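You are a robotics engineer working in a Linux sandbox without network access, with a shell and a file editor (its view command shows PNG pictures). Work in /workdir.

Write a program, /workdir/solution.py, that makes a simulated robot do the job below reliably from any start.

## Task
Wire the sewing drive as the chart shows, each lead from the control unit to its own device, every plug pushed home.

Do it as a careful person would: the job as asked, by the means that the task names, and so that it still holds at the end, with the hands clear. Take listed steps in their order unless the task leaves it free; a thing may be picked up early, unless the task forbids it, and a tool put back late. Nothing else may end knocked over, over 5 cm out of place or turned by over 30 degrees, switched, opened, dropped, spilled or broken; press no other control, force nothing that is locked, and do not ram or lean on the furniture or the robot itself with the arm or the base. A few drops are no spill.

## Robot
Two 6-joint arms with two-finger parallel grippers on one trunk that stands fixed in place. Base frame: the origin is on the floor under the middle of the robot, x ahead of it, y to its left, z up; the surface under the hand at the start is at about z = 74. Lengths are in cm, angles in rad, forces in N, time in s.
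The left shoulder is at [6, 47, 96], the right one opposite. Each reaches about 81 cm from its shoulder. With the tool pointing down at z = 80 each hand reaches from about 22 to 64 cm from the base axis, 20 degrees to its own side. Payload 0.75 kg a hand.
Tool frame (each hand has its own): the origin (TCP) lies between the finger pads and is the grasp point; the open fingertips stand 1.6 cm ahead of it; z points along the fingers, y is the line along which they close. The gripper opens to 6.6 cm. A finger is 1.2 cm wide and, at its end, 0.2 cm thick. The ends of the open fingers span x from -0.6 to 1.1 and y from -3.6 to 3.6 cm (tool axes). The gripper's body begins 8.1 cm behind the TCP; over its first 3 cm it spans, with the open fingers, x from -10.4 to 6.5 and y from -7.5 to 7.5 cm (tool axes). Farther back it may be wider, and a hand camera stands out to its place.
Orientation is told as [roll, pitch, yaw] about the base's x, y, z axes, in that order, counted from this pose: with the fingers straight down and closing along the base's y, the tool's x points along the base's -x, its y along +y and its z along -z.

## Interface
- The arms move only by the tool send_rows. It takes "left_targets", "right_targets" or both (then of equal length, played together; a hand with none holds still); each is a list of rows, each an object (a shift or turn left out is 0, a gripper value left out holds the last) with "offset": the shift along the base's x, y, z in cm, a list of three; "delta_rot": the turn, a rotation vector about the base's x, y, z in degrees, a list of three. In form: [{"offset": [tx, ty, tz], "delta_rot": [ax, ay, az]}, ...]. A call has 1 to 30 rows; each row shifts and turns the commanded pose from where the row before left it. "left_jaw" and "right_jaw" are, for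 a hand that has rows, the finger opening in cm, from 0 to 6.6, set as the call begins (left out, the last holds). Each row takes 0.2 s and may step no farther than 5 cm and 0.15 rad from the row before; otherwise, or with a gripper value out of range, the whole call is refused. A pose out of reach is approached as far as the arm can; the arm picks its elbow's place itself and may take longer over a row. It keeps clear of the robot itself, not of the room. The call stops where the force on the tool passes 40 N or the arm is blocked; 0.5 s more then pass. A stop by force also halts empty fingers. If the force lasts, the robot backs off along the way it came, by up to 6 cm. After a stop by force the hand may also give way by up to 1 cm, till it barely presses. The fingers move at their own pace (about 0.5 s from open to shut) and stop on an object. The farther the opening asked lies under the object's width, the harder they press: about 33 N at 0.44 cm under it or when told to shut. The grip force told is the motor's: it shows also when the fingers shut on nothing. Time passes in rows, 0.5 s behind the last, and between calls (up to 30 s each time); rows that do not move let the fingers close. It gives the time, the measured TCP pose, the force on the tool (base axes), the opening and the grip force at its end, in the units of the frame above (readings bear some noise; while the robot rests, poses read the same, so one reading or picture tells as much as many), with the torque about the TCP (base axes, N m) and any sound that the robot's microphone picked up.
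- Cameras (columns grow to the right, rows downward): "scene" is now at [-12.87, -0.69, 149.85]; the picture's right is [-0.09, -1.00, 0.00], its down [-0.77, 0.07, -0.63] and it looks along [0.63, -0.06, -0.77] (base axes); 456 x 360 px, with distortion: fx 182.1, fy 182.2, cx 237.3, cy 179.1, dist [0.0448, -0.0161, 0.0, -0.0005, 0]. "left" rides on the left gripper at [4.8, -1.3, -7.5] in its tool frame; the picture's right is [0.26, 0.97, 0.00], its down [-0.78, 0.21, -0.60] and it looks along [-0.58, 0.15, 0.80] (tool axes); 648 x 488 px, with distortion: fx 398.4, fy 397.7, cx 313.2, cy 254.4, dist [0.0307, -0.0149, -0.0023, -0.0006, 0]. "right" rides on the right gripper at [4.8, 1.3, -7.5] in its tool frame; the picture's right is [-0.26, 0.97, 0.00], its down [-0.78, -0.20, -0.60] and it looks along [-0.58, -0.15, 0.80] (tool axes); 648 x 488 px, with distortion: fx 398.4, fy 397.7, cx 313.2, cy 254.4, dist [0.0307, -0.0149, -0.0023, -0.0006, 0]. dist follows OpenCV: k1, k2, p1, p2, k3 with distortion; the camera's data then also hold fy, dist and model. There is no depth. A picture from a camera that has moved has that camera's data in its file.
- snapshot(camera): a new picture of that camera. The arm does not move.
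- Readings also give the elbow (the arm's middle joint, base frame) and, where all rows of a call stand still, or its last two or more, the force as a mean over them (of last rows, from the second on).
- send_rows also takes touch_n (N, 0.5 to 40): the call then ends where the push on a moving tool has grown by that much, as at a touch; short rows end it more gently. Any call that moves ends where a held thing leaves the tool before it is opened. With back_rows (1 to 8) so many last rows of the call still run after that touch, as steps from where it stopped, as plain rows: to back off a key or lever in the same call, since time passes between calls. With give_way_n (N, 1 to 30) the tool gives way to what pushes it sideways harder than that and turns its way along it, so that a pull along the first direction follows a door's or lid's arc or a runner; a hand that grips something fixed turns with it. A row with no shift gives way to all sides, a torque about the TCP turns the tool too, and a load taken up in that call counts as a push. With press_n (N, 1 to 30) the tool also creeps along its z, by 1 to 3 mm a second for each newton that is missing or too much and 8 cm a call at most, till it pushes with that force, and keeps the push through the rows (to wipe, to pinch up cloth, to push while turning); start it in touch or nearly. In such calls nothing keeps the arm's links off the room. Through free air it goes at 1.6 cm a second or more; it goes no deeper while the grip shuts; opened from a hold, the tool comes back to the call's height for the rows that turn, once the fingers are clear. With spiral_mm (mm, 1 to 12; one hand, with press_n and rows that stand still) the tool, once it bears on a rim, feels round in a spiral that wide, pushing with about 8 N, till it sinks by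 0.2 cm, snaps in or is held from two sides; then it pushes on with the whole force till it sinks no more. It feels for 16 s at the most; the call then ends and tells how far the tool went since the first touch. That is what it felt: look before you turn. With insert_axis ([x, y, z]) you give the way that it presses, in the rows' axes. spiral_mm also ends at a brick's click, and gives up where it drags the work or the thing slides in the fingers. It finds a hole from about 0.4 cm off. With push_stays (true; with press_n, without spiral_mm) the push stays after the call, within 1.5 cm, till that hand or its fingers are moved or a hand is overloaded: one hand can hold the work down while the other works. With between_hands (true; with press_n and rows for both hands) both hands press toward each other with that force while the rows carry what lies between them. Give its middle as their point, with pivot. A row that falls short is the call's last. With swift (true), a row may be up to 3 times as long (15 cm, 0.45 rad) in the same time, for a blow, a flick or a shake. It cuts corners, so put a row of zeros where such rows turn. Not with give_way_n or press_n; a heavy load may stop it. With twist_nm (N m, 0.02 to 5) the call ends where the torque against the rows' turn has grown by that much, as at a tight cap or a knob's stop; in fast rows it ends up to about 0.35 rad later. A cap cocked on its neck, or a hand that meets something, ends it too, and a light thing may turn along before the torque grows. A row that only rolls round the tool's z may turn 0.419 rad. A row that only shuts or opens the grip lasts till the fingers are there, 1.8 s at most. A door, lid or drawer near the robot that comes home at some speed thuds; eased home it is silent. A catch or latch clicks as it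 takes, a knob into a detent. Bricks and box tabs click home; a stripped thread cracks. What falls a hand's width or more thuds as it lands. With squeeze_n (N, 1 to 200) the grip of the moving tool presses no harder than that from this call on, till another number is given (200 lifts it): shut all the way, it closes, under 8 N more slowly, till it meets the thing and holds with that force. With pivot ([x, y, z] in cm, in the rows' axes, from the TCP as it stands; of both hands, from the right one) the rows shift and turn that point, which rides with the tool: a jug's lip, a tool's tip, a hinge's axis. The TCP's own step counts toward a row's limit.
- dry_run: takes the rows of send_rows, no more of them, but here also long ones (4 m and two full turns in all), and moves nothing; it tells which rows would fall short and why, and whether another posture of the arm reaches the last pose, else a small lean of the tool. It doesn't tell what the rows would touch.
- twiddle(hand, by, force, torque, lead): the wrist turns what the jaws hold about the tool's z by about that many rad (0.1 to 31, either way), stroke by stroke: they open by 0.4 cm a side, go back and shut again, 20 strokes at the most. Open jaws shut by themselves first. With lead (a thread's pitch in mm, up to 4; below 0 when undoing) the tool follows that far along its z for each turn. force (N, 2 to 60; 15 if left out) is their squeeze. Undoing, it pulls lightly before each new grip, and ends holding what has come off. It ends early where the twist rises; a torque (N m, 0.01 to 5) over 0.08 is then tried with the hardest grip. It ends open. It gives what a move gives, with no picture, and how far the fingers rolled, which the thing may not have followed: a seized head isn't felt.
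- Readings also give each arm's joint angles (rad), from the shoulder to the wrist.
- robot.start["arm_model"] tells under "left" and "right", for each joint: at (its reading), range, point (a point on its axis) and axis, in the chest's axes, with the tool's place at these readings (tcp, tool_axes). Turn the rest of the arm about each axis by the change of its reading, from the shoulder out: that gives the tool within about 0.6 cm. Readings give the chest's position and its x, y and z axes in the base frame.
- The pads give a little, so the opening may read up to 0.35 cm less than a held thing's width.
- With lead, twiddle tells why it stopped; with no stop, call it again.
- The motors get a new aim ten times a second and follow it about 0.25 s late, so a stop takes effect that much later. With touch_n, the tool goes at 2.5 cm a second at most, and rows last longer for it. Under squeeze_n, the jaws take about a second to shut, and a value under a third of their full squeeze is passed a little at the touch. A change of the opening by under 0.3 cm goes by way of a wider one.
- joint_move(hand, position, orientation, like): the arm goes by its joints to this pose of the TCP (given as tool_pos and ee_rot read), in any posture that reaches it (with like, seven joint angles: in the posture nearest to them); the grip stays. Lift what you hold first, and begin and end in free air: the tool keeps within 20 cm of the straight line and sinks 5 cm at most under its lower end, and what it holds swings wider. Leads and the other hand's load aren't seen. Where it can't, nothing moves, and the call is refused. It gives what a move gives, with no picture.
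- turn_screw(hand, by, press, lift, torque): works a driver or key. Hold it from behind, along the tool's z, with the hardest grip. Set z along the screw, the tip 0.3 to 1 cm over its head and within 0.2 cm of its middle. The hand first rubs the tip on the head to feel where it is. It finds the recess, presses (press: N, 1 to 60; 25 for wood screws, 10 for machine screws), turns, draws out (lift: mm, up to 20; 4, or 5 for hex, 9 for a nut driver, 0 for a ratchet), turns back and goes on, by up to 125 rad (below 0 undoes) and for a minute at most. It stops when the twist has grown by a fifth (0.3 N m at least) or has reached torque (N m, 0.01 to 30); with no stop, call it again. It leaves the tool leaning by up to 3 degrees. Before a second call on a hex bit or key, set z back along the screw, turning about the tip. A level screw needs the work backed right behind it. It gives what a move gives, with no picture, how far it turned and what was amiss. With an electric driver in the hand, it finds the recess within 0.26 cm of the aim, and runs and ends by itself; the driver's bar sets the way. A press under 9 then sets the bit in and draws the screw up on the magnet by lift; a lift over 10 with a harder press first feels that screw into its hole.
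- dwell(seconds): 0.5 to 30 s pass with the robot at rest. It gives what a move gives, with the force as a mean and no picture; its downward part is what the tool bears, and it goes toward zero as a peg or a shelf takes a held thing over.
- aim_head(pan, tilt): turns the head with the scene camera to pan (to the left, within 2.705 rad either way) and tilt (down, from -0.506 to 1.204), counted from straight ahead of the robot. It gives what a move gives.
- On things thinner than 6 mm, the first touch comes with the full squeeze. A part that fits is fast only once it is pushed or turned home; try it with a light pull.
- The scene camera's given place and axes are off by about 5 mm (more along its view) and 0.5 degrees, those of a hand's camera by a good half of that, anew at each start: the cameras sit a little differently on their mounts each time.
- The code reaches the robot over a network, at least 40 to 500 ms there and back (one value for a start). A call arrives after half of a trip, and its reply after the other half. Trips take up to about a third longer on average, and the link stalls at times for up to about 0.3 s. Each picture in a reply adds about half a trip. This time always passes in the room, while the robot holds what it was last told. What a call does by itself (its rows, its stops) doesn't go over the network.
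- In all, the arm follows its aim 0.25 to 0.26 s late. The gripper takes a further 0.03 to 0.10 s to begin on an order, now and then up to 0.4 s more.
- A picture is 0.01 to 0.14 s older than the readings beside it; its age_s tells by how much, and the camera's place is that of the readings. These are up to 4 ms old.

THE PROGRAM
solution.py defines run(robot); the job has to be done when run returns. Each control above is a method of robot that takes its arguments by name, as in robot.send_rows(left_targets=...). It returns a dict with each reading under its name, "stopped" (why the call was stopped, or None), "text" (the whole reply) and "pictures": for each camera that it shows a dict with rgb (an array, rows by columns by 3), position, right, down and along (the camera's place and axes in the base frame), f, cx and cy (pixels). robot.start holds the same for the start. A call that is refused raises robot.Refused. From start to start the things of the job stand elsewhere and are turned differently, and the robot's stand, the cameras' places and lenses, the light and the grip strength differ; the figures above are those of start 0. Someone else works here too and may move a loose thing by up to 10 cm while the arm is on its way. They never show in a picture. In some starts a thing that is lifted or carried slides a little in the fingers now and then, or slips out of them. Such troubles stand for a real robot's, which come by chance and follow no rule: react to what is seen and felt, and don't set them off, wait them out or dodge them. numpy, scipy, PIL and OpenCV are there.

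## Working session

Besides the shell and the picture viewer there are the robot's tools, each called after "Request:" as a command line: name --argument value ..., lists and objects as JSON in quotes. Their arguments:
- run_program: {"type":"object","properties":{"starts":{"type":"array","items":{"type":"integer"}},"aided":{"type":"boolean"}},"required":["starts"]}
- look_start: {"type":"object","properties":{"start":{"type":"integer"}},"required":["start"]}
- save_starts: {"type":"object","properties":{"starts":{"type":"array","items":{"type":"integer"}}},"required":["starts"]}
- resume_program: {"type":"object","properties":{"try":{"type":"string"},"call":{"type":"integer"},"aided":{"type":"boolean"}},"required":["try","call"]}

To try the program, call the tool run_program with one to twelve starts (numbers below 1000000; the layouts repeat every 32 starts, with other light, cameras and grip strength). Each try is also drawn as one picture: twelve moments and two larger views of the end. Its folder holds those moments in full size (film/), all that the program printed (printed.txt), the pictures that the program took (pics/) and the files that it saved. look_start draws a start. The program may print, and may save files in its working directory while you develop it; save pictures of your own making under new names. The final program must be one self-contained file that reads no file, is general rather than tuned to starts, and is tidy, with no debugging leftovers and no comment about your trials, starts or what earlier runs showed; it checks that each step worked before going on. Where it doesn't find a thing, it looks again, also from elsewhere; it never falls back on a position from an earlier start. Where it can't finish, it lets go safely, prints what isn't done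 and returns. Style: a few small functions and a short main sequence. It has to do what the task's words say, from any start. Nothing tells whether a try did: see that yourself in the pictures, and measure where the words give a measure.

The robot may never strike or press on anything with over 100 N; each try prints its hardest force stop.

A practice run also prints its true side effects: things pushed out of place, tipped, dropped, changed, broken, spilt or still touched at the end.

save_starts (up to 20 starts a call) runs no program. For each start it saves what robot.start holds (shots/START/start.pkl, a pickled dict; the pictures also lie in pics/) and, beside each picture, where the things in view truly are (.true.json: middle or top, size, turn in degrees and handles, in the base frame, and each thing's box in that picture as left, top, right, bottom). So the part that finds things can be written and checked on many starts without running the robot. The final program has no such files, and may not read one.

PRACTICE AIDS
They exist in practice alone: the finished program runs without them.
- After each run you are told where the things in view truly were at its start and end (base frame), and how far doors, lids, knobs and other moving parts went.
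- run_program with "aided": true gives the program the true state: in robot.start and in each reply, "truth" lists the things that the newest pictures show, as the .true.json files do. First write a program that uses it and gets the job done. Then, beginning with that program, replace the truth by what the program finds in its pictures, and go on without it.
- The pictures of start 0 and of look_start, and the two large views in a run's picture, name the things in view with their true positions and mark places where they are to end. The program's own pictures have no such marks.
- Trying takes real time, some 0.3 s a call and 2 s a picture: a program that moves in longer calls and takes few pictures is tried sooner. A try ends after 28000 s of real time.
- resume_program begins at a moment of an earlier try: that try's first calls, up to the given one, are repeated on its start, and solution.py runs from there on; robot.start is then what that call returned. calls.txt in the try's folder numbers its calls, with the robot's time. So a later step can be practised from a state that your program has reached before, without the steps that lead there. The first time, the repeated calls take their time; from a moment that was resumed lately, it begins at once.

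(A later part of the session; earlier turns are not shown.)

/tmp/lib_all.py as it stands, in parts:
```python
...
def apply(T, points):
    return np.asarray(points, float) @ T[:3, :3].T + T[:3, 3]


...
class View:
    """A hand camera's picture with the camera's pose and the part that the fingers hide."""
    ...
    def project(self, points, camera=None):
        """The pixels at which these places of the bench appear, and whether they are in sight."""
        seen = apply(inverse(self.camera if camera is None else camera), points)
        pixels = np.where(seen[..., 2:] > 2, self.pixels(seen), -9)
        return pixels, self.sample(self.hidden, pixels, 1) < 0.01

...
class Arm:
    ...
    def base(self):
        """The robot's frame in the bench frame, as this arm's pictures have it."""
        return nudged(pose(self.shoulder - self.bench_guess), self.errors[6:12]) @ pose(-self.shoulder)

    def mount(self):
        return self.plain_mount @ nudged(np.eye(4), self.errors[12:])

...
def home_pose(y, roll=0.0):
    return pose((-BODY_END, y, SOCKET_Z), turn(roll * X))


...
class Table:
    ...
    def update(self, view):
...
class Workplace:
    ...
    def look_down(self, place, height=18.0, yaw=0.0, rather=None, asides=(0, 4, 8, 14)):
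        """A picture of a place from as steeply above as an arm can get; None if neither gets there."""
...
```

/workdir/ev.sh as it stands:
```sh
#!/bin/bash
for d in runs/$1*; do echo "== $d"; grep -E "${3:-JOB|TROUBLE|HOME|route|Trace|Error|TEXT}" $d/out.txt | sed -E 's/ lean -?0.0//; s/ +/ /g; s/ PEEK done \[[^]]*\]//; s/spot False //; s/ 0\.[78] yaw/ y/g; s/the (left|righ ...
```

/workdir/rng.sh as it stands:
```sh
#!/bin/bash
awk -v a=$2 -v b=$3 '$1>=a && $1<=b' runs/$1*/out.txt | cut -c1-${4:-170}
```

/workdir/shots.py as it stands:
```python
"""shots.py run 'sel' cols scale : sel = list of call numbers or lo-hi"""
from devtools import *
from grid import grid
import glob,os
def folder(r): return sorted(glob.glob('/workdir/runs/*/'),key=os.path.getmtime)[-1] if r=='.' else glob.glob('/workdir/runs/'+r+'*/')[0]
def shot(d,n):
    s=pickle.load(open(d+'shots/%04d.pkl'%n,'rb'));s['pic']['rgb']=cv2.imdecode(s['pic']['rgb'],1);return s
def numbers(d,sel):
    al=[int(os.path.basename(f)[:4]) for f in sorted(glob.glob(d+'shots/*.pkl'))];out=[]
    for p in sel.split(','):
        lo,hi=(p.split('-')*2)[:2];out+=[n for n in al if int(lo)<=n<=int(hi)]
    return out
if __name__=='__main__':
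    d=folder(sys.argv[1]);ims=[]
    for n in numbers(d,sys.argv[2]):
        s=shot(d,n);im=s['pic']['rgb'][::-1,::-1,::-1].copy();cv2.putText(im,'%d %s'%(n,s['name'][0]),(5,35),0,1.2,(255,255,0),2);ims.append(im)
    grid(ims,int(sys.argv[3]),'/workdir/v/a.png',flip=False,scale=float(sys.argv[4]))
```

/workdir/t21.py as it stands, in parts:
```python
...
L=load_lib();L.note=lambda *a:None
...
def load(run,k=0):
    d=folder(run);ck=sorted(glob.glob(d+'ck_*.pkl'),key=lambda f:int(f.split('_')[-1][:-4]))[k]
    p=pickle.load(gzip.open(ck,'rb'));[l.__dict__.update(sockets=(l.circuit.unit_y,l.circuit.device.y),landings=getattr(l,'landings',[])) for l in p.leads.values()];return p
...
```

```bash
cd /workdir && cat > t34.py <<'E'
from t21 import *
for run in sys.argv[1:]:
    p=load(run);d=folder(run);s=shot(d,numbers(d,'0-30')[0]);out=[]
    for l in p.leads.values(): l.home=set(l.sockets)
    got={}
    p.travel=lambda arm,goal,o: got.update(arm=arm,goal=goal)
    for a in p.arms: a.look=lambda a=a: L.View(s['pic'],got['goal']@a.mount(),a.mount(),6.6)
    for y,l in sorted((y,l) for l in p.leads.values() for y in l.sockets):
        r=''
        for yaw in (0.0,0.5*np.sign(y+.1),-0.3*np.sign(y+.1)):
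            v=p.look_down((-1,y),14,yaw,asides=(0,4))
            r+=' -' if v is None else ' %s%d%s'%(got['arm'].name[0],np.degrees(np.arcsin(got['goal'][0,2]*np.cos(yaw)+got['goal'][1,2]*np.sin(yaw))),'' if v.project(L.apply(L.home_pose(y),l.shape.body))[1].mean()>.9 else '!')
        out.append('%d:%s'%(y,r))
    print(run[-2:],p.arms[0].base()[:2,3].round(),'|'.join(out))
E
python t34.py 021_start0 021_start4 021_start7 021_start9
```

```text
t0 [-49.   7.] -39: r12 r12 r12|-30: r0 r0 r-12|-20: r-22 r-22 r-21|-8: r-22 r-22 r-21|-4: r-12 r-22 r-12|0: r-12 r-12 r-12|4: r0 r0 r0|8: l0 r0 l0|22: l-22 l-22 l-21|37: l-22 l-22 l-21
t4 [-53.  -8.] -39: r12 r12 r12|-30: r0 r0 r-12|-20: r-12 r-12 r-12|-8: r12 l12 r0|-4: l12 l0 l12|0: l0 l12 l0|4: l0 l0 l-12|8: l-12 l-12 l-12|22: l-22 l-22 l-21|37: l-22 l-22 l-21
t7 [-48.  -3.] -39: r12 r12 r12|-30: r0 r0 r-12|-20: r-22 r-22 r-21|-8: r-12 r-12 r-12|-4: r0 l0 r0|0: l0 r0 l0|4: l-12 l-12 l-12|8: l-12 l-22 l-12|22: l-22 l-22 l-21|37: l-22 l-22 l-21
t9 [-46.  12.] -39: r12 r12 r12|-30: r0 r0 r-12|-20: r-22 r-22 r-21|-8: r-22 r-22 r-21|-4: r-22 r-22 r-21|0: r-12 r-12 r-12|4: r-12 r-12 r-12|8: r0 r0 r0|22: l-12 l-22 l-12|37: l-22 l-22 l-21
```

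Request:
run_program --starts '[3,7,9,2,5,8,11,12]' --aided true

```text
start 3: the program ran to its end; ended at 1077 s after 587 calls; force stops 0; side effects: none; picture: runs/022_start3/film.png
truly, at the start (base frame, cm): yellow lead middle [48.4, -23.1, 74.3]; yellow plug middle [46.0, -36.6, 74.7], turned 172.0 degrees; yellow plug middle [49.7, -37.1, 74.7], turned 172.0 degrees; red lead middle [32.1, -34.4, 74.3]; red plug middle [28.6, -21.9, 74.7], turned 7.0 degrees; red plug middle [32.4, -21.5, 74.7], turned 7.0 degrees; blue lead middle [47.3, 29.6, 74.3]; blue plug middle [41.0, 18.0, 74.7], turned 160.0 degrees; blue plug middle [44.6, 16.7, 74.7], turned 160.0 degrees; green lead middle [38.7, 26.7, 74.3]; green plug middle [36.2, 39.8, 74.7], turned 15.0 degrees; green plug middle [39.9, 40.8, 74.7], turned 15.0 degrees; white lead middle [36.2, -6.9, 74.3]; white plug middle [28.8, 3.7, 74.7], turned 26.0 degrees; white plug middle [32.3, 5.4, 74.7], turned 26.0 degrees
truly, at the end (base frame, cm): yellow lead middle [43.0, 20.8, 76.3]; yellow plug middle [52.0, 35.0, 77.2], turned -90.0 degrees; yellow plug middle [52.0, 6.4, 77.2], turned -90.0 degrees; red lead middle [39.1, 10.7, 75.1]; red plug middle [50.9, 20.5, 77.2], turned -90.0 degrees; red plug middle [50.9, 2.2, 77.2], turned -90.0 degrees; blue lead middle [39.3, -12.0, 75.0]; green lead middle [42.3, -19.5, 75.6]; green plug middle [51.9, -32.5, 77.2], turned -91.0 degrees; green plug middle [51.9, -6.2, 77.2], turned -90.0 degrees; white lead middle [41.7, -25.9, 75.5]; white plug middle [50.9, -41.4, 77.2], turned 88.0 degrees; white plug middle [50.9, -10.4, 77.2], turned -89.0 degrees
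all plugs are home

start 7: the program ran to its end; ended at 1291 s after 713 calls; force stops 0; side effects: none; picture: runs/022_start7/film.png
truly, at the start (base frame, cm): yellow lead middle [33.3, -14.6, 74.3]; yellow plug middle [40.5, -26.7, 74.7], turned -142.0 degrees; yellow plug middle [43.3, -24.2, 74.7], turned -142.0 degrees; red lead middle [31.9, -26.5, 74.3]; red plug middle [24.3, -16.1, 74.7], turned 28.0 degrees; red plug middle [27.6, -14.3, 74.7], turned 28.0 degrees; blue lead middle [38.1, 35.9, 74.4]; blue plug middle [39.9, 25.5, 74.7], turned -155.0 degrees; blue plug middle [43.3, 27.1, 74.7], turned -155.0 degrees; green lead middle [33.4, 32.4, 74.3]; green plug middle [32.7, 46.4, 74.7], turned -5.0 degrees; green plug middle [36.5, 46.1, 74.7], turned -5.0 degrees; white lead middle [33.3, -4.4, 74.4]; white plug middle [30.4, 8.1, 74.7], turned 9.0 degrees; white plug middle [33.7, 8.6, 74.7], turned 5.0 degrees; wiring chart middle [64.1, -4.6, 87.3], turned -88.0 degrees
truly, at the end (base frame, cm): yellow lead middle [37.0, 26.8, 76.8]; yellow plug middle [47.0, 11.4, 77.2], turned 90.0 degrees; yellow plug middle [46.9, 40.0, 77.2], turned 90.0 degrees; red lead middle [34.2, 15.4, 76.1]; red plug middle [45.9, 7.2, 77.1], turned 90.0 degrees; red plug middle [45.9, 25.5, 77.1], turned -90.0 degrees; blue lead middle [40.4, -5.5, 76.7]; blue plug middle [46.0, -17.0, 77.2], turned -91.0 degrees; blue plug middle [46.1, 3.0, 77.2], turned 90.0 degrees; green lead middle [35.3, -14.4, 75.8]; green plug middle [47.0, -1.2, 77.2], turned -90.0 degrees; green plug middle [46.9, -27.5, 77.2], turned -90.0 degrees; white lead middle [37.4, -20.8, 75.6]; white plug middle [46.0, -36.5, 77.2], turned -91.0 degrees;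 white plug middle [46.0, -5.4, 77.2], turned 90.0 degrees
the white plug points the other way
the white plug sits too awkwardly in the fingers
all plugs are home

start 9: the program ran to its end; ended at 1101 s after 609 calls; force stops 0; side effects: none; picture: runs/022_start9/film.png
truly, at the start (base frame, cm): yellow lead middle [38.0, -27.1, 74.7]; yellow plug middle [41.7, -39.1, 74.7], turned -154.0 degrees; yellow plug middle [45.1, -37.4, 74.7], turned -154.0 degrees; red lead middle [31.0, -32.0, 74.3]; red plug middle [34.4, -19.5, 74.7], turned -23.0 degrees; red plug middle [37.8, -21.0, 74.7], turned -23.0 degrees; blue lead middle [38.1, 21.3, 74.3]; blue plug middle [39.1, 8.2, 74.7], turned -167.0 degrees; blue plug middle [42.8, 9.1, 74.7], turned -167.0 degrees; green lead middle [35.7, 4.3, 74.3]; green plug middle [26.0, 14.3, 74.7], turned 36.0 degrees; green plug middle [29.1, 16.6, 74.7], turned 36.0 degrees; white lead middle [32.1, -17.5, 74.3]; white plug middle [38.6, -7.5, 74.7], turned -22.0 degrees; white plug middle [42.1, -8.9, 74.7], turned -22.0 degrees; wiring chart middle [64.9, -16.5, 87.3], turned -90.0 degrees
truly, at the end (base frame, cm): yellow lead middle [35.8, 10.6, 75.7]; yellow plug middle [47.0, 25.0, 77.2], turned 90.0 degrees; yellow plug middle [47.0, -3.6, 77.2], turned 90.0 degrees; red lead middle [34.0, 1.6, 75.2]; red plug middle [45.9, 10.5, 77.2], turned -90.0 degrees; red plug middle [45.9, -7.8, 77.1], turned -90.0 degrees; blue lead middle [36.0, -24.2, 77.3]; blue plug middle [46.1, -32.0, 77.2], turned -90.0 degrees; blue plug middle [46.1, -12.0, 77.2], turned 91.0 degrees; green lead middle [39.1, -29.4, 76.6]; green plug middle [46.9, -42.5, 77.2], turned -90.0 degrees; green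 plug middle [47.0, -16.2, 77.2], turned 90.0 degrees; white lead middle [36.6, -34.6, 76.1]; white plug middle [45.9, -20.4, 77.2], turned -89.0 degrees; white plug middle [46.0, -51.5, 77.2], turned -91.0 degrees
all plugs are home

start 2: the program ran to its end; ended at 1867 s after 1032 calls; force stops 2, the hardest at 40 N; side effects: sd yellow lead b on the floor; picture: runs/022_start2/film.png
truly, at the start (base frame, cm): yellow lead middle [45.7, -22.1, 74.3]; yellow plug middle [42.6, -35.7, 74.7], turned 175.0 degrees; yellow plug middle [46.4, -36.0, 74.7], turned 175.0 degrees; red lead middle [45.3, -17.8, 74.5]; red plug middle [41.8, -6.1, 74.7], turned 23.0 degrees; red plug middle [45.3, -4.6, 74.7], turned 23.0 degrees; blue lead middle [40.3, 29.5, 74.3]; blue plug middle [43.5, 16.7, 74.7], turned -158.0 degrees; blue plug middle [47.0, 18.2, 74.7], turned -158.0 degrees; green lead middle [27.8, 29.7, 74.3]; green plug middle [30.4, 43.4, 74.7], turned -18.0 degrees; green plug middle [34.0, 42.2, 74.7], turned -18.0 degrees; white lead middle [35.7, -2.1, 74.3]; white plug middle [31.1, 10.0, 74.7], turned 13.0 degrees; white plug middle [34.8, 10.8, 74.7], turned 13.0 degrees; wiring chart middle [69.9, -1.5, 87.3], turned -90.0 degrees
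truly, at the end (base frame, cm): red lead middle [41.0, 17.2, 77.6]; red plug middle [50.9, 7.3, 77.3], turned -91.0 degrees; red plug middle [50.9, 25.5, 77.2], turned 90.0 degrees; blue lead middle [42.0, -7.3, 75.2]; blue plug middle [51.1, -17.0, 77.2], turned -89.0 degrees; blue plug middle [51.1, 3.0, 77.2], turned -90.0 degrees; green lead middle [40.2, -14.1, 75.8]; green plug middle [52.0, -27.5, 77.2], turned 90.0 degrees; green plug middle [51.9, -1.2, 77.2], turned -77.0 degrees; white lead middle [41.3, -20.4, 75.5]; white plug middle [50.9, -36.4, 77.1], turned 87.0 degrees; white plug middle [50.9, -5.4, 77.2], turned 90.0 degrees
the white plug sits too awkwardly in the fingers
the red plug does not come out of its socket
the yellow lead is not in the pedal socket of the control unit
the yellow lead is not in the pedal socket of the device

start 5: the program ran to its end; ended at 1116 s after 632 calls; force stops 0; side effects: none; picture: runs/022_start5/film.png
truly, at the start (base frame, cm): yellow lead middle [42.6, -25.7, 74.3]; yellow plug middle [40.6, -39.5, 74.7], turned 180.0 degrees; yellow plug middle [44.4, -39.5, 74.7], turned 179.0 degrees; red lead middle [37.0, -22.9, 74.3]; red plug middle [38.1, -10.1, 74.7], turned -13.0 degrees; red plug middle [41.7, -10.9, 74.7], turned -16.0 degrees; blue lead middle [42.2, 19.9, 74.3]; blue plug middle [45.8, 7.3, 74.7], turned -156.0 degrees; blue plug middle [49.3, 8.8, 74.7], turned -156.0 degrees; green lead middle [43.8, 32.4, 74.3]; green plug middle [38.3, 45.2, 74.7], turned 16.0 degrees; green plug middle [42.0, 46.2, 74.7], turned 16.0 degrees; white lead middle [33.3, -12.7, 74.3]; white plug middle [30.2, -1.0, 74.7], turned 22.0 degrees; white plug middle [33.7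, 0.4, 74.7], turned 22.0 degrees; wiring chart middle [69.9, -6.5, 87.3], turned -90.0 degrees
truly, at the end (base frame, cm): yellow lead middle [41.8, 20.4, 76.2]; yellow plug middle [51.9, 35.0, 77.2], turned -89.0 degrees; yellow plug middle [51.9, 6.4, 77.2], turned -90.0 degrees; red lead middle [42.6, 12.9, 74.9]; red plug middle [50.9, 2.2, 77.2], turned -90.0 degrees; red plug middle [50.9, 20.5, 77.1], turned -90.0 degrees; blue lead middle [42.7, -15.2, 76.5]; blue plug middle [51.1, -22.0, 77.2], turned -90.0 degrees; blue plug middle [51.1, -2.0, 77.2], turned 90.0 degrees; green lead middle [43.8, -17.6, 76.9]; green plug middle [51.9, -6.2, 77.2], turned -90.0 degrees; green plug middle [52.0, -32.5, 77.2], turned -88.0 degrees; white lead middle [41.6, -25.7, 75.4]; white plug middle [50.8, -41.4, 77.1], turned 86.0 degrees; white plug middle [51.0, -10.4, 77.2], turned -90.0 degrees
the yellow plug points the other way
the yellow plug points the other way
all plugs are home

start 8: the program ran to its end; ended at 3073 s after 1818 calls; force stops 1, the hardest at 46 N; side effects: none; picture: runs/022_start8/film.png
truly, at the start (base frame, cm): yellow lead middle [41.8, -12.0, 74.8]; yellow plug middle [43.5, -20.6, 74.7], turned -146.0 degrees; yellow plug middle [46.6, -18.5, 74.7], turned -146.0 degrees; red lead middle [38.7, -19.1, 74.3]; red plug middle [38.3, -6.2, 74.7], turned -7.0 degrees; red plug middle [42.0, -6.5, 74.7], turned -6.0 degrees; blue lead middle [48.0, 28.8, 74.3]; blue plug middle [46.1, 14.9, 74.7], turned 180.0 degrees; blue plug middle [50.3, 17.0, 74.7], turned 171.0 degrees; green lead middle [45.7, 37.2, 74.5]; green plug middle [39.0, 47.7, 74.7], turned 10.0 degrees; green plug middle [42.1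, 52.0, 74.7], turned 20.0 degrees; white lead middle [33.9, 4.1, 74.3]; white plug middle [28.7, 15.9, 74.7], turned 16.0 degrees; white plug middle [32.3, 17.0, 74.7], turned 16.0 degrees; wiring chart middle [69.9, -1.5, 87.3], turned -90.0 degrees
truly, at the end (base frame, cm): yellow lead middle [44.4, 23.3, 75.4]; yellow plug middle [51.9, 11.4, 77.2], turned -90.0 degrees; yellow plug middle [52.0, 40.0, 77.2], turned 90.0 degrees; red lead middle [48.1, 16.0, 76.2]; red plug middle [50.9, 25.5, 77.1], turned -90.0 degrees; red plug middle [50.9, 7.2, 77.2], turned 90.0 degrees; blue lead middle [41.9, -8.0, 76.4]; blue plug middle [51.0, 2.9, 77.2], turned -87.0 degrees; blue plug middle [51.1, -17.0, 77.2], turned -90.0 degrees; green lead middle [40.7, -13.9, 75.6]; green plug middle [51.9, -27.5, 77.2], turned -90.0 degrees; green plug middle [52.0, -1.2, 77.2], turned 89.0 degrees; white lead middle [41.7, -19.8, 75.3]; white plug middle [51.0, -5.4, 77.2], turned -90.0 degrees; white plug middle [50.8, -36.4, 77.2], turned -91.0 degrees
the left arm fell short: stopped in row 11 (left hand): the held thing left the tool; the commanded pose is now the measured one
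the blue plug is no longer where it was seen
the blue plug is no longer where it was seen
the left arm fell short: stopped in row 24 (left hand): the force on the tool passed its limit at 46 N (the readings are from after the stop); the commanded pose is now the measured one
the blue plug is no longer where it was seen
the red plug is no longer where it was seen
all plugs are home

start 11: the program ran to its end; ended at 1121 s after 623 calls; force stops 0; side effects: none; picture: runs/022_start11/film.png
truly, at the start (base frame, cm): yellow lead middle [45.2, -3.4, 74.3]; yellow plug middle [46.4, -15.0, 74.7], turned 163.0 degrees; yellow plug middle [50.0, -16.0, 74.7], turned 163.0 degrees; red lead middle [35.8, -23.9, 74.3]; red plug middle [32.0, -11.5, 74.7], turned 9.0 degrees; red plug middle [35.8, -10.9, 74.7], turned 9.0 degrees; blue lead middle [44.7, 28.7, 74.3]; blue plug middle [38.0, 17.4, 74.7], turned 158.0 degrees; blue plug middle [41.5, 15.9, 74.7], turned 158.0 degrees; green lead middle [33.0, 31.8, 74.3]; green plug middle [33.4, 45.7, 74.7], turned -9.0 degrees; green plug middle [37.1, 45.1, 74.7], turned -9.0 degrees; white lead middle [47.6, -4.2, 74.6]; white plug middle [41.2, 6.1, 74.7], turned 32.0 degrees; white plug middle [44.4, 8.1, 74.7], turned 32.0 degrees
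truly, at the end (base frame, cm): yellow lead middle [41.1, 30.4, 75.9]; yellow plug middle [51.9, 16.4, 77.2], turned -90.0 degrees; yellow plug middle [51.9, 45.0, 77.2], turned -90.0 degrees; red lead middle [39.4, 20.3, 76.2]; red plug middle [50.9, 12.2, 77.1], turned 90.0 degrees; red plug middle [50.9, 30.5, 77.2], turned -90.0 degrees; blue lead middle [40.1, -2.3, 75.8]; blue plug middle [51.1, -12.0, 77.2], turned 91.0 degrees; blue plug middle [51.1, 8.0, 77.2], turned -90.0 degrees; green lead middle [42.2, -10.2, 76.2]; green plug middle [51.9, -22.5, 77.2], turned -91.0 degrees; green plug middle [51.9, 3.8, 77.2], turned -90.0 degrees; white lead middle [41.6, -15.8, 75.1]; white plug middle [50.8, -0.4, 77.2], turned 95.0 degrees; white plug middle [50.9, -31.5, 77.2], turned -90.0 degrees
all plugs are home

start 12: the program ran to its end; ended at 1111 s after 577 calls; force stops 0; side effects: none; picture: runs/022_start12/film.png
truly, at the start (base frame, cm): yellow lead middle [35.7, -23.7, 74.3]; yellow plug middle [39.1, -37.2, 74.7], turned -158.0 degrees; yellow plug middle [42.6, -35.8, 74.7], turned -158.0 degrees; red lead middle [31.0, -34.1, 74.3]; red plug middle [24.6, -22.9, 74.7], turned 22.0 degrees; red plug middle [28.1, -21.5, 74.7], turned 21.0 degrees; blue lead middle [36.6, 29.8, 74.3]; blue plug middle [40.7, 17.4, 74.7], turned -153.0 degrees; blue plug middle [44.1, 19.1, 74.7], turned -153.0 degrees; green lead middle [34.4, 16.0, 74.3]; green plug middle [32.5, 29.9, 74.7], turned 0.0 degrees; green plug middle [36.3, 29.9, 74.7], turned 0.0 degrees; white lead middle [25.6, -15.8, 74.3]; white plug middle [31.7, -5.0, 74.7], turned -26.0 degrees; white plug middle [35.1, -6.7, 74.7], turned -26.0 degrees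; wiring chart middle [64.9, -6.5, 87.3], turned -90.0 degrees
truly, at the end (base frame, cm): yellow lead middle [35.9, 20.6, 75.8]; yellow plug middle [46.9, 6.4, 77.2], turned -90.0 degrees; yellow plug middle [47.0, 35.0, 77.2], turned 90.0 degrees; red lead middle [34.3, 11.8, 75.9]; red plug middle [45.8, 2.2, 77.2], turned 90.0 degrees; red plug middle [45.9, 20.5, 77.2], turned -90.0 degrees; blue lead middle [38.7, -15.5, 77.0]; blue plug middle [46.1, -22.0, 77.2], turned -90.0 degrees; blue plug middle [46.0, -2.0, 77.2], turned 91.0 degrees; green lead middle [37.1, -19.4, 75.6]; green plug middle [46.9, -32.5, 77.2], turned -91.0 degrees; green plug middle [47.0, -6.2, 77.2], turned -90.0 degrees; white lead middle [36.5, -26.3, 76.4]; white plug middle [45.9, -10.4, 77.2], turned 89.0 degrees; white plug middle [46.0, -41.5, 77.2], turned -90.0 degrees
all plugs are home
```

```bash
cd /workdir && sed -i 's/s\/spot False \/\/;/s\/spot False \/\/; s\/landing False \/\/; s\/landing\/land\/;/' ev.sh && ./ev.sh 022_start2 150
```

```text
== runs/022_start2
39 JOB left red cost 27.7 grasp 18.4 -0.10 pitch 28 back from (-10.6 -9.1 y 109) spot (-12.0 8.7 y -120) land (-12.0 42.0 y 61) to None
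79 JOB right white cost 16.0 grasp 14.5 -0.10 pitch 28 from (-21.4 7.1 y 100) land (-14.5 -6.0 y 99) to -39.50
96 TROUBLE the white plug sits too awkwardly in the fingers
105 JOB right white cost 13.0 grasp 11.4 -0.10 pitch 20 from (-16.0 -6.0 y 70) land (-17.0 -40.0 y -75) to -8.40
145 HOME white -8.40 w(-17.0 -39.2 0.8 y99 t91) w(-1.6 -8.4 3.3 y-180 t88)
147 JOB right white cost 0.7 grasp 0.1 -0.10 pitch 28 from (-17.1 -39.3 y -80) to -39.50
178 HOME white -39.50 w(-1.6 -39.5 3.2 y179 t89) w(-1.6 -8.4 3.3 y-180 t89)
183 JOB left green cost 16.1 grasp 4.1 -0.10 pitch 20 from (-18.9 38.3 y 70) spot (-18.0 6.7 y 59) land (-17.0 40.0 y 116) to None
208 JOB right green cost 4.4 grasp 1.4 -0.55 pitch 28 from (-16.9 3.5 y 29) land (-17.0 -36.0 y -75) to -4.20
258 HOME green -4.20 g(-18.6 -31.2 0.7 y100 t90) g(-0.6 -4.2 3.2 y12 t90)
260 JOB right green cost 0.3 grasp 0.1 -0.10 pitch 20 from (-18.7 -30.3 y -80) to -30.50
305 HOME green -30.50 g(-0.5 -30.5 3.2 y-180 t91) g(-0.6 -4.2 3.2 y13 t90)
328 JOB left red cost 18.6 grasp 17.4 -0.10 pitch 10 from (-12.1 8.7 y -109) land (-17.0 2.0 y -111) to 22.50
365 TEXT stopped in row 1 (left hand): the force on the tool passed its limit at 40 N (the readings are from after the stop)
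366 TEXT stopped in row 2 (left hand): the force on the tool passed its limit at 40 N (the readings are from after the stop)
370 TROUBLE the red plug does not come out of its socket
391 JOB left red cost 16.1 grasp 14.5 -0.10 pitch 35 from (-24.4 2.1 y -140) land (-19.0 24.0 y 88) to 4.20
431 HOME red 4.20 r(-1.6 4.2 3.2 y179 t91)
479 JOB left red cost 3.6 grasp 0.3 -0.10 pitch 35 from (-1.5 4.2 3.2 yaw 0) land (-21.0 34.0 y 111) to 4.20
479 route 18 0.18
495 TEXT heard: pop
530 HOME red 4.20 r(-19.7 28.5 1.0 y-112 t90) r(-1.6 4.3 3.3 y177 t88)
534 JOB left red cost 3.5 grasp 0.3 -0.10 pitch 35 from (-1.5 4.2 3.2 yaw 0) land (-10.0 32.0 y 63) to 4.20
534 route 18 0.18
550 TEXT heard: pop
584 HOME red 4.20 r(-10.8 25.6 1.2 y99 t90) r(-1.7 4.2 3.2 y-180 t90)
586 JOB left red cost 5.4 grasp 5.3 -0.10 pitch 10 crossed from (-10.8 25.7 y 100) to 22.50
600 JOB left red cost 5.0 grasp 0.3 -0.10 pitch 35 from (-1.5 4.2 3.2 yaw 0) land (-19.0 24.0 y 88) to 4.20
600 route 18 0.18
616 TEXT heard: pop
651 HOME red 4.20 r(-18.5 23.2 1.0 y-150 t90) r(-1.6 4.3 3.2 y179 t91)
653 JOB left red cost 5.3 grasp 0.1 -0.10 pitch 20 from (-1.5 4.2 3.2 yaw 0) land (-21.0 -6.0 y -84) to 22.50
653 route 18 0.02
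667 TEXT heard: pop
702 HOME red 22.50 r(-21.6 0.9 1.0 y-100 t90) r(-1.7 22.5 3.2 y-180 t89)
708 JOB left red cost 4.1 grasp 0.3 -0.10 pitch 10 from (-1.5 22.5 3.2 yaw 0) land (-19.0 48.0 y 82) to 22.50
722 TEXT heard: pop
755 HOME red 22.50 r(-15.5 40.8 1.0 y-78 t90) r(-1.7 22.5 3.2 y-180 t89)
759 JOB left red cost 4.5 grasp 0.3 -0.10 pitch 10 from (-1.5 22.5 3.2 yaw 0) land (-17.0 4.0 y -113) to 22.50
773 TEXT heard: pop
808 HOME red 22.50 r(-13.2 11.5 1.0 y124 t90) r(-1.6 22.5 3.1 y-180 t92)
810 JOB left red cost 1.7 grasp 1.2 -0.10 pitch 40 from (-13.0 11.6 y -10) to 4.20
825 JOB left red cost 0.9 grasp 0.3 -0.10 pitch 35 from (-10.6 4.8 y -90) to 4.20
859 HOME red 4.20 r(-1.6 4.3 3.2 y-2 t91) r(-1.6 22.5 3.2 y-180 t91)
861 JOB left blue cost 25.3 grasp 7.1 -0.10 pitch 40 from (-4.8 12.5 y -60) land (-19.0 28.0 y 109) to 0.00
903 HOME blue 0.00 b(-19.8 33.1 0.7 y121 t90) b(-1.4 0.0 3.2 y0 t90)
907 JOB left blue cost 10.2 grasp 0.4 -0.10 pitch 10 from (-19.8 33.0 y 119) spot (-18.0 2.6 y 90) to None
922 JOB left blue cost 10.9 grasp 0.6 -0.10 pitch 10 back from (-18.3 3.3 y 140) spot (-18.0 -5.4 y 180) to None
937 JOB right blue cost 0.5 grasp 0.5 -0.10 pitch 10 from (-18.3 -5.4 y -170) to -20.00
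974 HOME blue -20.00 b(-1.4 -20.0 3.2 y1 t90) b(-1.4 0.0 3.2 y0 t90)
981 JOB right yellow cost 14.8 grasp 5.2 0.35 pitch 20 from (-9.7 -37.6 y -100) spot (-18.0 0.6 y 0) land (-19.0 -32.0 y -120) to None
997 TEXT heard: thud, thud
```

```bash
cd /workdir && ./ev.sh 022_start8 135 'JOB|TROUBLE|HOME|route|Trace|Error' | sed -E 's/cost //; s/grasp //; s/pitch /p/'
```

```text
== runs/022_start8
39 JOB left blue 35.2 18.0 -0.10 p35 from (-6.4 12.0 y -90) land (-17.0 26.0 y 107) to 0.00
79 HOME blue 0.00 b(-1.4 0.0 3.2 y0 t91) b(-14.2 29.6 0.7 y94 t90)
87 JOB left blue 11.0 0.3 -0.10 p20 back from (-14.2 29.4 y 90) spot (-18.0 -11.1 y 150) to None
104 JOB right blue 7.5 7.1 -0.55 p20 from (-16.3 -11.8 y 100) to -20.00
119 JOB left blue 18.2 0.3 -0.10 p35 from (-1.5 0.0 3.2 yaw 0) land (-10.0 20.0 y 92) to 0.00
119 route 18 0.18
173 HOME blue 0.00 b(-1.5 0.0 3.2 y0 t90) b(-6.9 7.7 0.7 y87 t90)
179 JOB left blue 10.6 0.1 -0.10 p20 from (-6.9 7.8 y -90) spot (-13.5 4.9 y 59) to None
193 JOB left blue 12.3 0.1 -0.10 p20 back from (-10.8 3.9 y 119) spot (-18.0 -11.1 y 150) to None
208 JOB right blue 12.3 11.7 -0.55 p0 crossed from (-16.8 -8.7 y 140) to -20.00
228 JOB left blue 19.6 0.3 -0.10 p35 from (-1.5 0.0 3.2 yaw 0) land (-17.0 32.0 y 104) to 0.00
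228 route 18 0.18
284 HOME blue 0.00 b(-1.5 0.0 3.2 y-1 t91) b(-15.8 25.5 1.1 y176 t90)
289 JOB left blue 10.4 0.5 -0.10 p20 back from (-15.9 25.7 y 0) spot (-16.5 -11.1 y 150) to None
299 TROUBLE short: stopped in row 11 (left hand): the held thing left the tool
308 JOB left blue 21.2 0.3 -0.10 p35 from (-1.5 0.0 3.2 yaw 0) land (-10.0 20.0 y 92) to 0.00
308 route 18 0.18
363 HOME blue 0.00 b(-1.4 -0.1 3.2 y1 t89) b(-10.8 15.1 1.0 y120 t90)
367 JOB left blue 10.9 1.9 -0.10 p20 from (-10.9 15.3 y -60) spot (-13.5 -11.1 y -59) to None
382 JOB right blue 3.5 3.5 -0.10 p10 from (-13.6 -10.3 y -109) to -20.00
398 JOB right blue 3.7 3.7 -0.95 p10 crossed from (-16.3 -11.4 y 119) to -20.00
401 TROUBLE the blue plug is no longer where it was seen
407 JOB right blue 6.1 5.7 -0.55 p20 crossed from (-16.3 -11.4 y 119) to -20.00
409 TROUBLE the blue plug is no longer where it was seen
415 JOB left blue 20.9 0.3 -0.10 p35 from (-1.5 0.0 3.2 yaw 0) land (-21.0 22.0 y 89) to 0.00
416 route 18 0.18
417 TROUBLE short: stopped in row 24 (left hand): the force on the tool passed its limit at 46 N (the readings are from after the stop)
427 JOB left blue 4.4 2.7 -0.55 p40 from (-1.5 -0.0 3.2 yaw 0) to 0.00
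453 HOME blue 0.00 b(-1.4 0.0 3.1 y-1 t92) b(-16.4 -11.2 1.2 y-61 t90)
455 JOB right blue 9.9 8.8 -0.10 p28 crossed from (-16.3 -11.4 y 119) to -20.00
458 TROUBLE the blue plug is no longer where it was seen
464 JOB left blue 23.1 2.7 -0.55 p40 from (-1.5 0.0 3.2 yaw 0) land (-21.0 22.0 y 89) to 0.00
519 HOME blue 0.00 b(-1.4 0.0 3.2 y0 t91) b(-22.1 17.3 1.0 y-152 t90)
523 JOB left blue 24.9 2.7 -0.55 p40 from (-1.5 0.0 3.2 yaw 0) land (-17.0 32.0 y 104) to 0.00
576 HOME blue 0.00 b(-1.4 0.0 3.1 y0 t92) b(-15.0 26.2 1.0 y-150 t90)
581 JOB left blue 25.8 2.7 -0.55 p40 from (-1.5 0.0 3.2 yaw 0) land (-10.0 30.0 y 63) to 0.00
633 HOME blue 0.00 b(-1.4 0.0 3.2 y0 t90) b(-18.6 17.1 1.3 y-103 t80)
640 JOB left blue 26.1 2.7 -0.55 p40 from (-1.5 0.0 3.2 yaw 0) land (-21.0 22.0 y 89) to 0.00
715 HOME blue 0.00 b(-1.4 0.0 3.2 y1 t90) b(-17.7 16.3 1.2 y177 t90)
720 JOB left blue 9.1 0.3 -0.10 p35 back from (-17.7 16.4 y 0) spot (-15.0 -9.1 y 180) to None
743 JOB left blue 26.5 2.7 -0.55 p40 from (-1.5 0.0 3.2 yaw 0) land (-10.0 20.0 y 92) to 0.00
802 HOME blue 0.00 b(-1.4 0.0 3.2 y1 t91)
807 JOB left blue 9.9 0.5 -0.10 p20 back from (-6.3 15.2 y 119) spot (-16.5 -11.1 y 150) to None
823 JOB right blue 11.5 10.9 -0.55 p0 crossed from (-17.4 -11.5 y 119) to -20.00
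838 JOB left blue 28.5 2.7 -0.55 p40 from (-1.5 0.0 3.2 yaw 0) land (-19.0 32.0 y 107) to 0.00
893 HOME blue 0.00 b(-1.4 0.0 3.2 y0 t90) b(-14.4 24.4 0.7 y177 t90)
898 JOB left blue 12.5 2.9 0.35 p40 from (-14.5 24.5 y 0) spot (-18.0 -19.1 y -59) to None
917 JOB left blue 29.3 2.7 -0.55 p40 from (-1.5 0.0 3.2 yaw 0) land (-21.0 22.0 y 89) to 0.00
975 HOME blue 0.00 b(-1.5 0.0 3.2 y0 t90) b(-22.7 21.1 0.7 y-134 t90)
980 JOB left blue 10.0 0.4 0.35 p20 from (-22.8 21.0 y 50) spot (-13.5 -9.1 y -59) to None
997 JOB right blue 0.6 0.6 -0.10 p10 from (-13.9 -10.3 y -19) to -20.00
1033 HOME blue -20.00 b(-1.5 0.0 3.2 y0 t90) b(-1.4 -20.0 3.3 y0 t88)
1035 JOB right red 15.5 6.1 -0.10 p20 from (-9.7 -11.2 y 59) spot (-13.5 -1.1 y 0) land (-17.0 -28.0 y -97) to None
1077 JOB left red 4.6 3.7 -0.10 p40 from (-16.9 -14.8 y -90) land (-17.0 24.0 y 83) to 4.20
1120 HOME red 4.20 r(-17.7 7.5 0.9 y-77 t90) r(-1.6 4.2 3.2 y179 t91)
1122 JOB left red 5.2 5.2 -0.10 p10 crossed from (-17.7 7.5 y 100) to 22.50
1139 JOB left red 2.3 2.3 -0.10 p10 crossed from (-10.8 6.9 y -19) to 22.50
1141 TROUBLE the red plug is no longer where it was seen
1147 JOB left red 4.7 3.4 -0.10 p35 from (-1.5 4.2 3.2 yaw 0) land (-17.0 34.0 y 105) to 4.20
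1147 route 18 0.18
1198 HOME red 4.20 r(-12.6 26.8 1.0 y-158 t90) r(-1.7 4.2 3.2 y179 t90)
1202 JOB left red 3.2 0.3 -0.10 p35 from (-1.5 4.2 3.2 yaw 0) land (-10.0 26.0 y 92) to 4.20
1202 route 18 0.18
1255 HOME red 4.20 r(-7.4 16.1 1.0 y162 t90) r(-1.7 4.2 3.1 y-180 t91)
1259 JOB left red 4.0 0.1 -0.10 p20 from (-1.5 4.2 3.2 yaw 0) land (-14.5 2.0 y -105) to 22.50
1259 route 18 0.01
1308 HOME red 22.50 r(-13.0 9.2 1.0 y-39 t90) r(-1.7 22.5 3.1 y-180 t92)
1310 JOB left red 3.6 0.3 -0.10 p10 from (-1.5 22.5 3.2 yaw 0) land (-19.0 48.0 y 82) to 22.50
1358 HOME red 22.50 r(-20.4 41.0 1.0 y136 t90) r(-1.6 22.5 3.2 y-180 t90)
1362 JOB left red 1.9 1.3 -0.10 p28 from (-20.2 41.0 y -50) to 4.20
1378 JOB left red 2.7 2.1 -0.10 p28 from (-19.6 45.9 y 29) to 4.20
1395 JOB left red 5.3 0.1 -0.10 p20 from (-1.5 22.5 3.2 yaw 0) land (-17.0 34.0 y 105) to 4.20
1446 HOME red 4.20 r(-19.4 26.8 1.2 y-163 t90) r(-1.6 4.2 3.2 y-180 t90)
1448 JOB left red 0.3 0.3 -0.10 p10 from (-19.5 26.7 y -160) to 22.50
1464 JOB left red 0.7 0.7 -0.10 p10 from (-14.2 32.7 y 50) to 22.50
1497 HOME red 22.50 r(-1.6 22.5 3.1 y0 t92) r(-1.6 4.2 3.2 y-180 t90)
1503 JOB left yellow 8.5 7.5 -0.55 p40 from (-11.5 -18.1 y -69) land (-17.0 32.0 y 80) to 8.40
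1551 HOME yellow 8.40 y(-0.6 8.4 3.2 y0 t90) y(-25.4 27.8 0.8 y-123 t90)
1553 JOB left yellow 3.5 3.5 -0.55 p0 from (-25.9 27.0 y 59) to 37.00
1591 HOME yellow 37.00 y(-0.6 8.4 3.2 y0 t90) y(-0.5 37.0 3.2 y-180 t90)
1596 JOB right white 7.3 5.7 -0.10 p40 from (-24.3 13.2 y 100) land (-12.0 -34.0 y -68) to -8.40
1639 HOME white -8.40 w(-1.5 -8.4 3.2 y0 t90) w(-13.4 -34.9 0.7 y-66 t90)
1641 JOB right white 0.7 0.1 -0.10 p28 from (-13.5 -34.9 y -69) to -39.50
1672 HOME white -39.50 w(-1.5 -8.4 3.2 y0 t90) w(-1.7 -39.5 3.2 y-1 t89)
1677 JOB left green 16.5 4.1 -0.10 p20 from (-13.6 44.3 y 109) spot (-16.5 4.8 y 59) land (-17.0 28.0 y 119) to None
1700 JOB right green 5.3 1.2 -0.10 p20 from (-19.5 -5.4 y -50) land (-19.0 -6.0 y 112) to -30.50
1754 HOME green -30.50 g(-0.6 -30.5 3.2 y-1 t90) g(-21.8 -5.8 0.7 y-83 t90)
1756 JOB right green 3.0 0.1 -0.10 p28 from (-21.7 -6.7 y 100) to -4.20
1799 HOME green -4.20 g(-0.6 -30.5 3.2 y0 t90) g(-0.5 -4.2 3.2 y179 t90)
```

```bash
cd /workdir && ./rng.sh 022_start2 981 1003 250 | sed -E 's/ +/ /g' | grep -v "plugs \[" | cut -c1-220; ls runs/022_start2/peeks | tail -4; python land.py 022 | cut -c1-105 | awk '{k=$1 $4; n[k]++; if (n[k]<=2) print}'
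```

```text
981 look left True (-18.3 2.4 16.5 yaw -179) jump [-0.03 -0.02 -0. -0.07 -0.03 0.06] rt 2293
981 JOB right yellow cost 14.8 grasp 5.2 0.35 pitch 20 lean 0.0 from (-9.7 -37.6 0.8 yaw -100) spot (-18.0 0.6 0.8 yaw 0) landing (-19.0 -32.0 0.8 yaw -120) to None
984 look right False (-10.3 -37.6 4.2 yaw 81) jump [-0. 0.03 -0. 0.06 -0.08 -0.01] rt 2305
984 hover fit 0.69 [-0.06 0.06 0.03 -0.21 0.58 2.21] vs truth [-0.01 -0.01 0.08] pitch -0.3 yaw 0.2
984 ends 1.00 0.28 1.00
988 down [-0.04 -0.14 -0.05 0.02 0.01 -0.04]
989 width 1.37
989 hoist ['(-7.2 -37.6 53.5 yaw 180) pitch 50', '(-20.3 -42.8 51.1 yaw 180) pitch 19', '(-3.1 -11.3 30.5 yaw 180) pitch 50'] [0.45 0.3 0.51]
991 PEEK up [ 3. 1. -2.] y(-5.6 -37.3 54.3 y1 t122) y(-7.9 -40.4 8.1 y-180 t9)
994 PEEK on [ -9. -12. -2.] y(-2.3 -11.1 28.5 y1 t120) y(-29.5 -24.1 -7.9 y-162 t8)
994 put down (-18.0 0.6 0.8 yaw 0)
997 TEXT heard: thud, thud
1001 look left True (-20.1 2.6 16.7 yaw -179) jump [-0. -0.05 0.01 0. -0. 0.07] rt 2369
0974_done.png
0991_up.png
0994_on.png
1032_end.png
11 116 l y face 240 hang z 8 t20 on  -4.4   1.1 yaw -23 z 0.7 | end -11.3   0.5 yaw -48 z 0.7 t90
11 229 l r face 359 hang z 7 t2 on   0.2   0.8 yaw   1 z 0.7 | end  -0.7   1.4 yaw  35 z 0.7 t90
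11 335 r w face 104 hang z 7 t19 on  -4.2  -2.7 yaw   8 z 0.8 | end  -4.4  -1.8 yaw  -1 z 0.7 t90
11 421 l g face 253 hang z 7 t1 on   0.8   0.7 yaw  83 z 0.8 | end   0.4  -1.6 yaw -11 z 0.7 t90
11 535 l b face 180 hang z 6 t5 on   3.6  -0.9 yaw  -3 z 0.7 | end   3.8  -0.7 yaw  -5 z 0.7 t90
12 76 r w face   1 hang z 6 t12 on  -6.2   0.3 yaw -23 z 0.9 | end  -6.2   0.3 yaw -23 z 0.9 t83
12 163 l g face 180 hang z 8 t5 on   2.5  -1.8 yaw  -2 z 0.8 | end   1.6  -2.5 yaw -26 z 0.7 t90
12 278 r b face   1 hang z 6 t8 on  -2.2  -0.2 yaw   0 z 0.7 | end  -2.4  -0.1 yaw  -2 z 0.7 t90
12 375 r y face 180 hang z 7 t5 on  -0.7  -4.3 yaw -11 z 0.7 | end  -0.4  -2.4 yaw  -6 z 0.7 t90
12 522 l r face 359 hang z 8 t16 on  -3.4   0.7 yaw -22 z 0.7 | end  -2.3   1.8 yaw  -5 z 0.7 t90
t2 145 r w face  75 hang z 7 t10 on  -0.3  -0.7 yaw  -2 z 0.7 | end  -0.7   0.2 yaw  -6 z 0.8 t91
t2 258 r g face 104 hang z 7 t9 on  -3.5  -2.5 yaw   5 z 0.7 | end  -6.1  -0.3 yaw  -5 z 0.7 t90
t2 530 l r face 180 hang z nan tnan on  -4.4   3.0 yaw -15 z 0.7 | end  -5.6   0.8 yaw -43 z 1.0 t90
t2 584 l r face   1 hang z 8 t20 on  -5.5  -2.9 yaw  56 z 1.6 | end  -6.0  -2.2 yaw  36 z 1.2 t90
t2 903 l b face 180 hang z 5 t7 on   4.3  -1.3 yaw   9 z 0.7 | end   4.9  -0.9 yaw  12 z 0.7 t90
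t3 115 r b face 180 hang z 6 t10 on   3.9   1.4 yaw   5 z 0.8 | end   3.2   1.1 yaw  21 z 0.7 t90
t3 231 l y face  67 hang z 8 t5 on  -0.9   0.5 yaw  13 z 0.7 | end  -0.9  -1.3 yaw   6 z 0.7 t90
t3 322 r w face  98 hang z 6 t8 on  -1.7  -3.2 yaw   8 z 0.7 | end  -1.8  -3.8 yaw   6 z 0.7 t90
t3 414 l g face 180 hang z 7 t6 on   0.1  -3.0 yaw   6 z 0.7 | end  -0.1  -3.0 yaw -12 z 0.7 t90
t3 533 l r face 180 hang z 6 t1 on   2.6   0.2 yaw   4 z 0.8 | end   1.7   0.6 yaw -16 z 0.7 t90
t5 81 r w face 104 hang z 6 t8 on  -3.1  -3.5 yaw  -6 z 0.7 | end  -3.3  -3.2 yaw -23 z 0.7 t90
t5 179 r b face   1 hang z 5 t2 on  -1.2   0.7 yaw  -1 z 0.7 | end  -1.2   0.7 yaw  -3 z 0.7 t90
t5 287 l r face 180 hang z 12 t57 on  -4.9   3.3 yaw -55 z 0.7 | end  -5.2   5.2 yaw  55 z 1.1 t90
t5 340 l r face 180 hang z 7 t17 on  -0.1   2.8 yaw -22 z 1.0 | end   0.5   2.5 yaw -35 z 1.0 t78
t5 434 l g face 180 hang z 7 t4 on  -1.0   1.0 yaw   0 z 0.7 | end  -1.0  -1.0 yaw  -5 z 0.7 t90
t5 570 r y face 180 hang z 8 t4 on   1.3   0.4 yaw   1 z 0.7 | end  -0.2   0.5 yaw  22 z 0.7 t90
t7 111 r b face 359 hang z 8 t20 on -15.3   1.7 yaw  -4 z 1.3 | end -15.3   1.7 yaw  -4 z 1.3 t70
t7 262 l y face 359 hang z 8 t8 on -10.1   1.8 yaw  -2 z 0.8 | end -10.6   1.2 yaw   0 z 0.7 t90
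t7 354 r w face   1 hang z 6 t5 on  -1.4  -1.6 yaw   4 z 0.7 | end  -3.6  -1.9 yaw -30 z 0.7 t90
t7 525 l r face 359 hang z 7 t5 on  -9.7   0.9 yaw  -4 z 0.7 | end -11.0   1.4 yaw  34 z 0.7 t90
t7 651 r g face 104 hang z 8 t3 on  -2.9   0.8 yaw  87 z 0.8 | end  -2.4   2.6 yaw -11 z 0.7 t90
t8 79 l b face 180 hang z 7 t9 on   3.4  -3.8 yaw -13 z 0.7 | end   2.5  -3.7 yaw -13 z 0.7 t90
t8 173 l b face 180 hang z 8 t43 on -12.7  -2.9 yaw -19 z 0.7 | end -12.6  -2.7 yaw  -5 z 0.7 t90
t8 1120 l r face 180 hang z 5 t19 on -16.4  -1.3 yaw  20 z 0.9 | end -16.4  -1.3 yaw  20 z 0.9 t90
t8 1198 l r face 180 hang z 8 t52 on  -4.9  -1.8 yaw -58 z 1.1 | end  -8.0  -2.4 yaw -83 z 1.0 t90
t8 1551 l y face 251 hang z 10 t31 on  -7.3   3.7 yaw -36 z 0.8 | end  -6.6   7.5 yaw -23 z 0.8 t90
t8 1639 r w face  97 hang z 6 t2 on   1.0  -3.2 yaw -81 z 0.9 | end   0.3  -1.6 yaw   2 z 0.7 t90
t8 1754 r g face 306 hang z 7 t3 on   0.2   2.0 yaw -11 z 0.7 | end   0.2   2.5 yaw -15 z 0.7 t90
t9 99 r b face   1 hang z 8 t1 on  -7.6   1.2 yaw   0 z 0.9 | end  -7.6   1.2 yaw   0 z 0.9 t82
t9 217 r w face  96 hang z 7 t14 on  -6.0  -2.2 yaw -86 z 0.9 | end  -4.3   0.3 yaw   4 z 1.1 t74
t9 310 l y face 265 hang z 8 t21 on  -3.5   2.8 yaw  22 z 0.8 | end  -3.8   2.5 yaw  24 z 0.8 t90
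t9 442 r g face 133 hang z 8 t5 on   1.4  -1.4 yaw  -3 z 0.8 | end  -0.4  -2.0 yaw  -5 z 0.8 t88
t9 553 l r face 359 hang z 8 t6 on  -4.0   0.2 yaw   3 z 0.8 | end  -6.5   2.5 yaw  41 z 0.7 t90
```

```bash
cd /workdir && (./rng.sh 022_start2 342 372 150; ./rng.sh 022_start8 409 430 170) | sed -E 's/ +/ /g; s/the force on the tool passed its limit/F/; s/\(the readings.*//' | grep -v "plugs \[" | cut -c1-150
```

```text
344 look left False (-7.9 22.4 7.6 yaw 179) jump [ 0.02 0.02 -0.02 -0.06 -0.01 0.01] rt 937
344 hold fit False 0.32 [-0.32 -0.02 -0.26 -0.1 0.02 0.16] vs truth [ 0.03 0.07 -0.86] pitch -2.1 yaw 1.1 1.99
347 look left True (-4.6 22.5 4.5 yaw 179) jump [ 0.03 -0. 0.01 -0.07 -0.07 0.03] rt 946
347 hold fit True 0.40 [ 0.06 0.01 0.19 -0.21 10.67 -0.01] vs truth [ 0.05 0.05 -0.66] pitch 10.7 yaw -1.1 1.98
354 at rim [-0.03 0.04 -0.04 0.09 0.06 0.06] room 0.30 [-9.5 5.5 1.8]
355 push 2.00 [-0.8 -0.03 0.06 -0.06 0.08 -0.02] [-13.4 7.3 4.3] None False
356 push 2.00 [-0.8 -0.12 -0.06 -0.16 0.51 0.18] [-18.1 8.3 4.8] None False
357 push 4.37 [-0.8 -0.12 -0.09 -0.02 0.6 -0.17] [-13.5 4.1 3. ] None False
358 push 6.87 [-0.77 -0.15 -0.07 -0.01 0.44 -0.04] [-19.2 7.5 2. ] None False
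359 push 8.50 [-0.42 -0.11 0.11 -0.13 -0.04 -0.33] [-13.5 2.5 1. ] None False
360 push 5.50 [-0.42 -0.15 0.1 -0.14 0.25 -0.37] [-21.5 8.5 4.3] None False
361 push 8.00 [-0.42 -0.15 0.08 -0.13 0.25 -0.37] [-17.1 3.2 4.3] None False
362 push 10.49 [-0.41 -0.17 0.08 -0.13 0.19 -0.37] [-21.4 4.4 4.5] None False
363 push 12.69 [-0.39 -0.17 0.05 -0.02 0.07 -0.42] [-22.7 2.1 5.4] None False
364 push 14.85 [-0.38 -0.19 0.05 0.01 0.17 -0.7 ] [-31.5 6.7 5.5] None False
365 TEXT stopped in row 1 (left hand): F at 40 N 
365 push 17.15 [-0.43 -0.31 -0.06 0.13 0.29 -0.67] [-0.7 -0.7 -1.2] stopped False
366 TEXT stopped in row 2 (left hand): F at 40 N 
366 push 14.15 [-0.42 -0.37 -0.05 0.64 0.34 0.01] [-0.6 -0.2 0.5] stopped False
368 look left True (-2.2 22.1 4.4 yaw 179) jump [ 0. 0.02 -0. -0.07 -0.08 0.07] rt 977
368 hold fit True 0.44 [ 0.63 -0. 0.48 -0.15 -7.91 0.12] vs truth [ 0.24 1.22 -0.35] pitch -9.2 yaw 56.0 1.32
369 pull 2.00 [-0.08 -0.66 0.78 0.32 -4.87 0.08] [-6.2 3.8 -1.5] None False
370 TROUBLE the red plug does not come out of its socket
409 look right False (-15.6 -12.2 4.6 yaw -59) jump [ 0.01 0.03 0. 0.15 -0.15 0.07] rt 1039
409 propped 0.33 0.40
409 hover fit 0.33 [-0.14 0.29 0. -1.04 2.9 -0.46] vs truth [ 0.05 0.01 -0.5 ] pitch -0.5 yaw -0.5
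409 TROUBLE the blue plug is no longer where it was seen
415 look right True (-16.5 -10.7 17.9 yaw 179) jump [ 0.06 0.03 -0.02 -0.07 0.03 0.03] rt 1047
415 CHECKPOINT cpu 74
415 JOB left blue cost 20.9 grasp 0.3 -0.10 pitch 35 lean 0.0 from (-1.5 0.0 3.2 yaw 0) spot False landing (-21.0 22.0 0.7 yaw 89) to 0.00
416 route 18 0.18
417 TEXT stopped in row 24 (left hand): F at 46 N 
417 TROUBLE the left arm fell short: stopped in row 24 (left hand): F at 46 N 
422 look left True (-2.1 6.4 12.7 yaw 178) jump [ 0.05 -0.02 0.02 -0.08 0.07 -0.16] rt 1062
424 look left True (-12.3 -2.1 14.1 yaw -179) jump [ 0.06 -0.01 0.02 -0.08 0.08 -0.11] rt 1065
424 home fit blue 0.00 0.67 [ 0.06 -0.04 -0.01 -0.35 1.11 0.88] vs truth [ 0.11 0.06 -0.01] pitch 1.1 yaw -0.1
427 look right True (-12.7 -3.7 12.2 yaw -150) jump [ 0.01 -0. 0.01 -0.06 -0.13 0.01] rt 1074
427 home fit blue 0.00 0.77 [-0.01 -0.05 0.02 -1.43 0.74 0.87] vs truth [0.04 0.05 0.02] pitch 0.8 yaw -0.1
427 CHECKPOINT cpu 76
427 JOB left blue cost 4.4 grasp 2.7 -0.55 pitch 40 lean -0.0 from (-1.5 -0.0 3.2 yaw 0) spot False landing False to 0.00
430 look left True (-3.2 0.3 5.4 yaw 177) jump [ 0.04 -0.03 0.05 -0.03 0.06 -0.16] rt 1083
430 hover fit 0.90 [-0.12 -0.02 0.04 1.15 -1.05 0.35] vs truth [-0.08 0.04 0.06] pitch -0.3 yaw 0.2
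```

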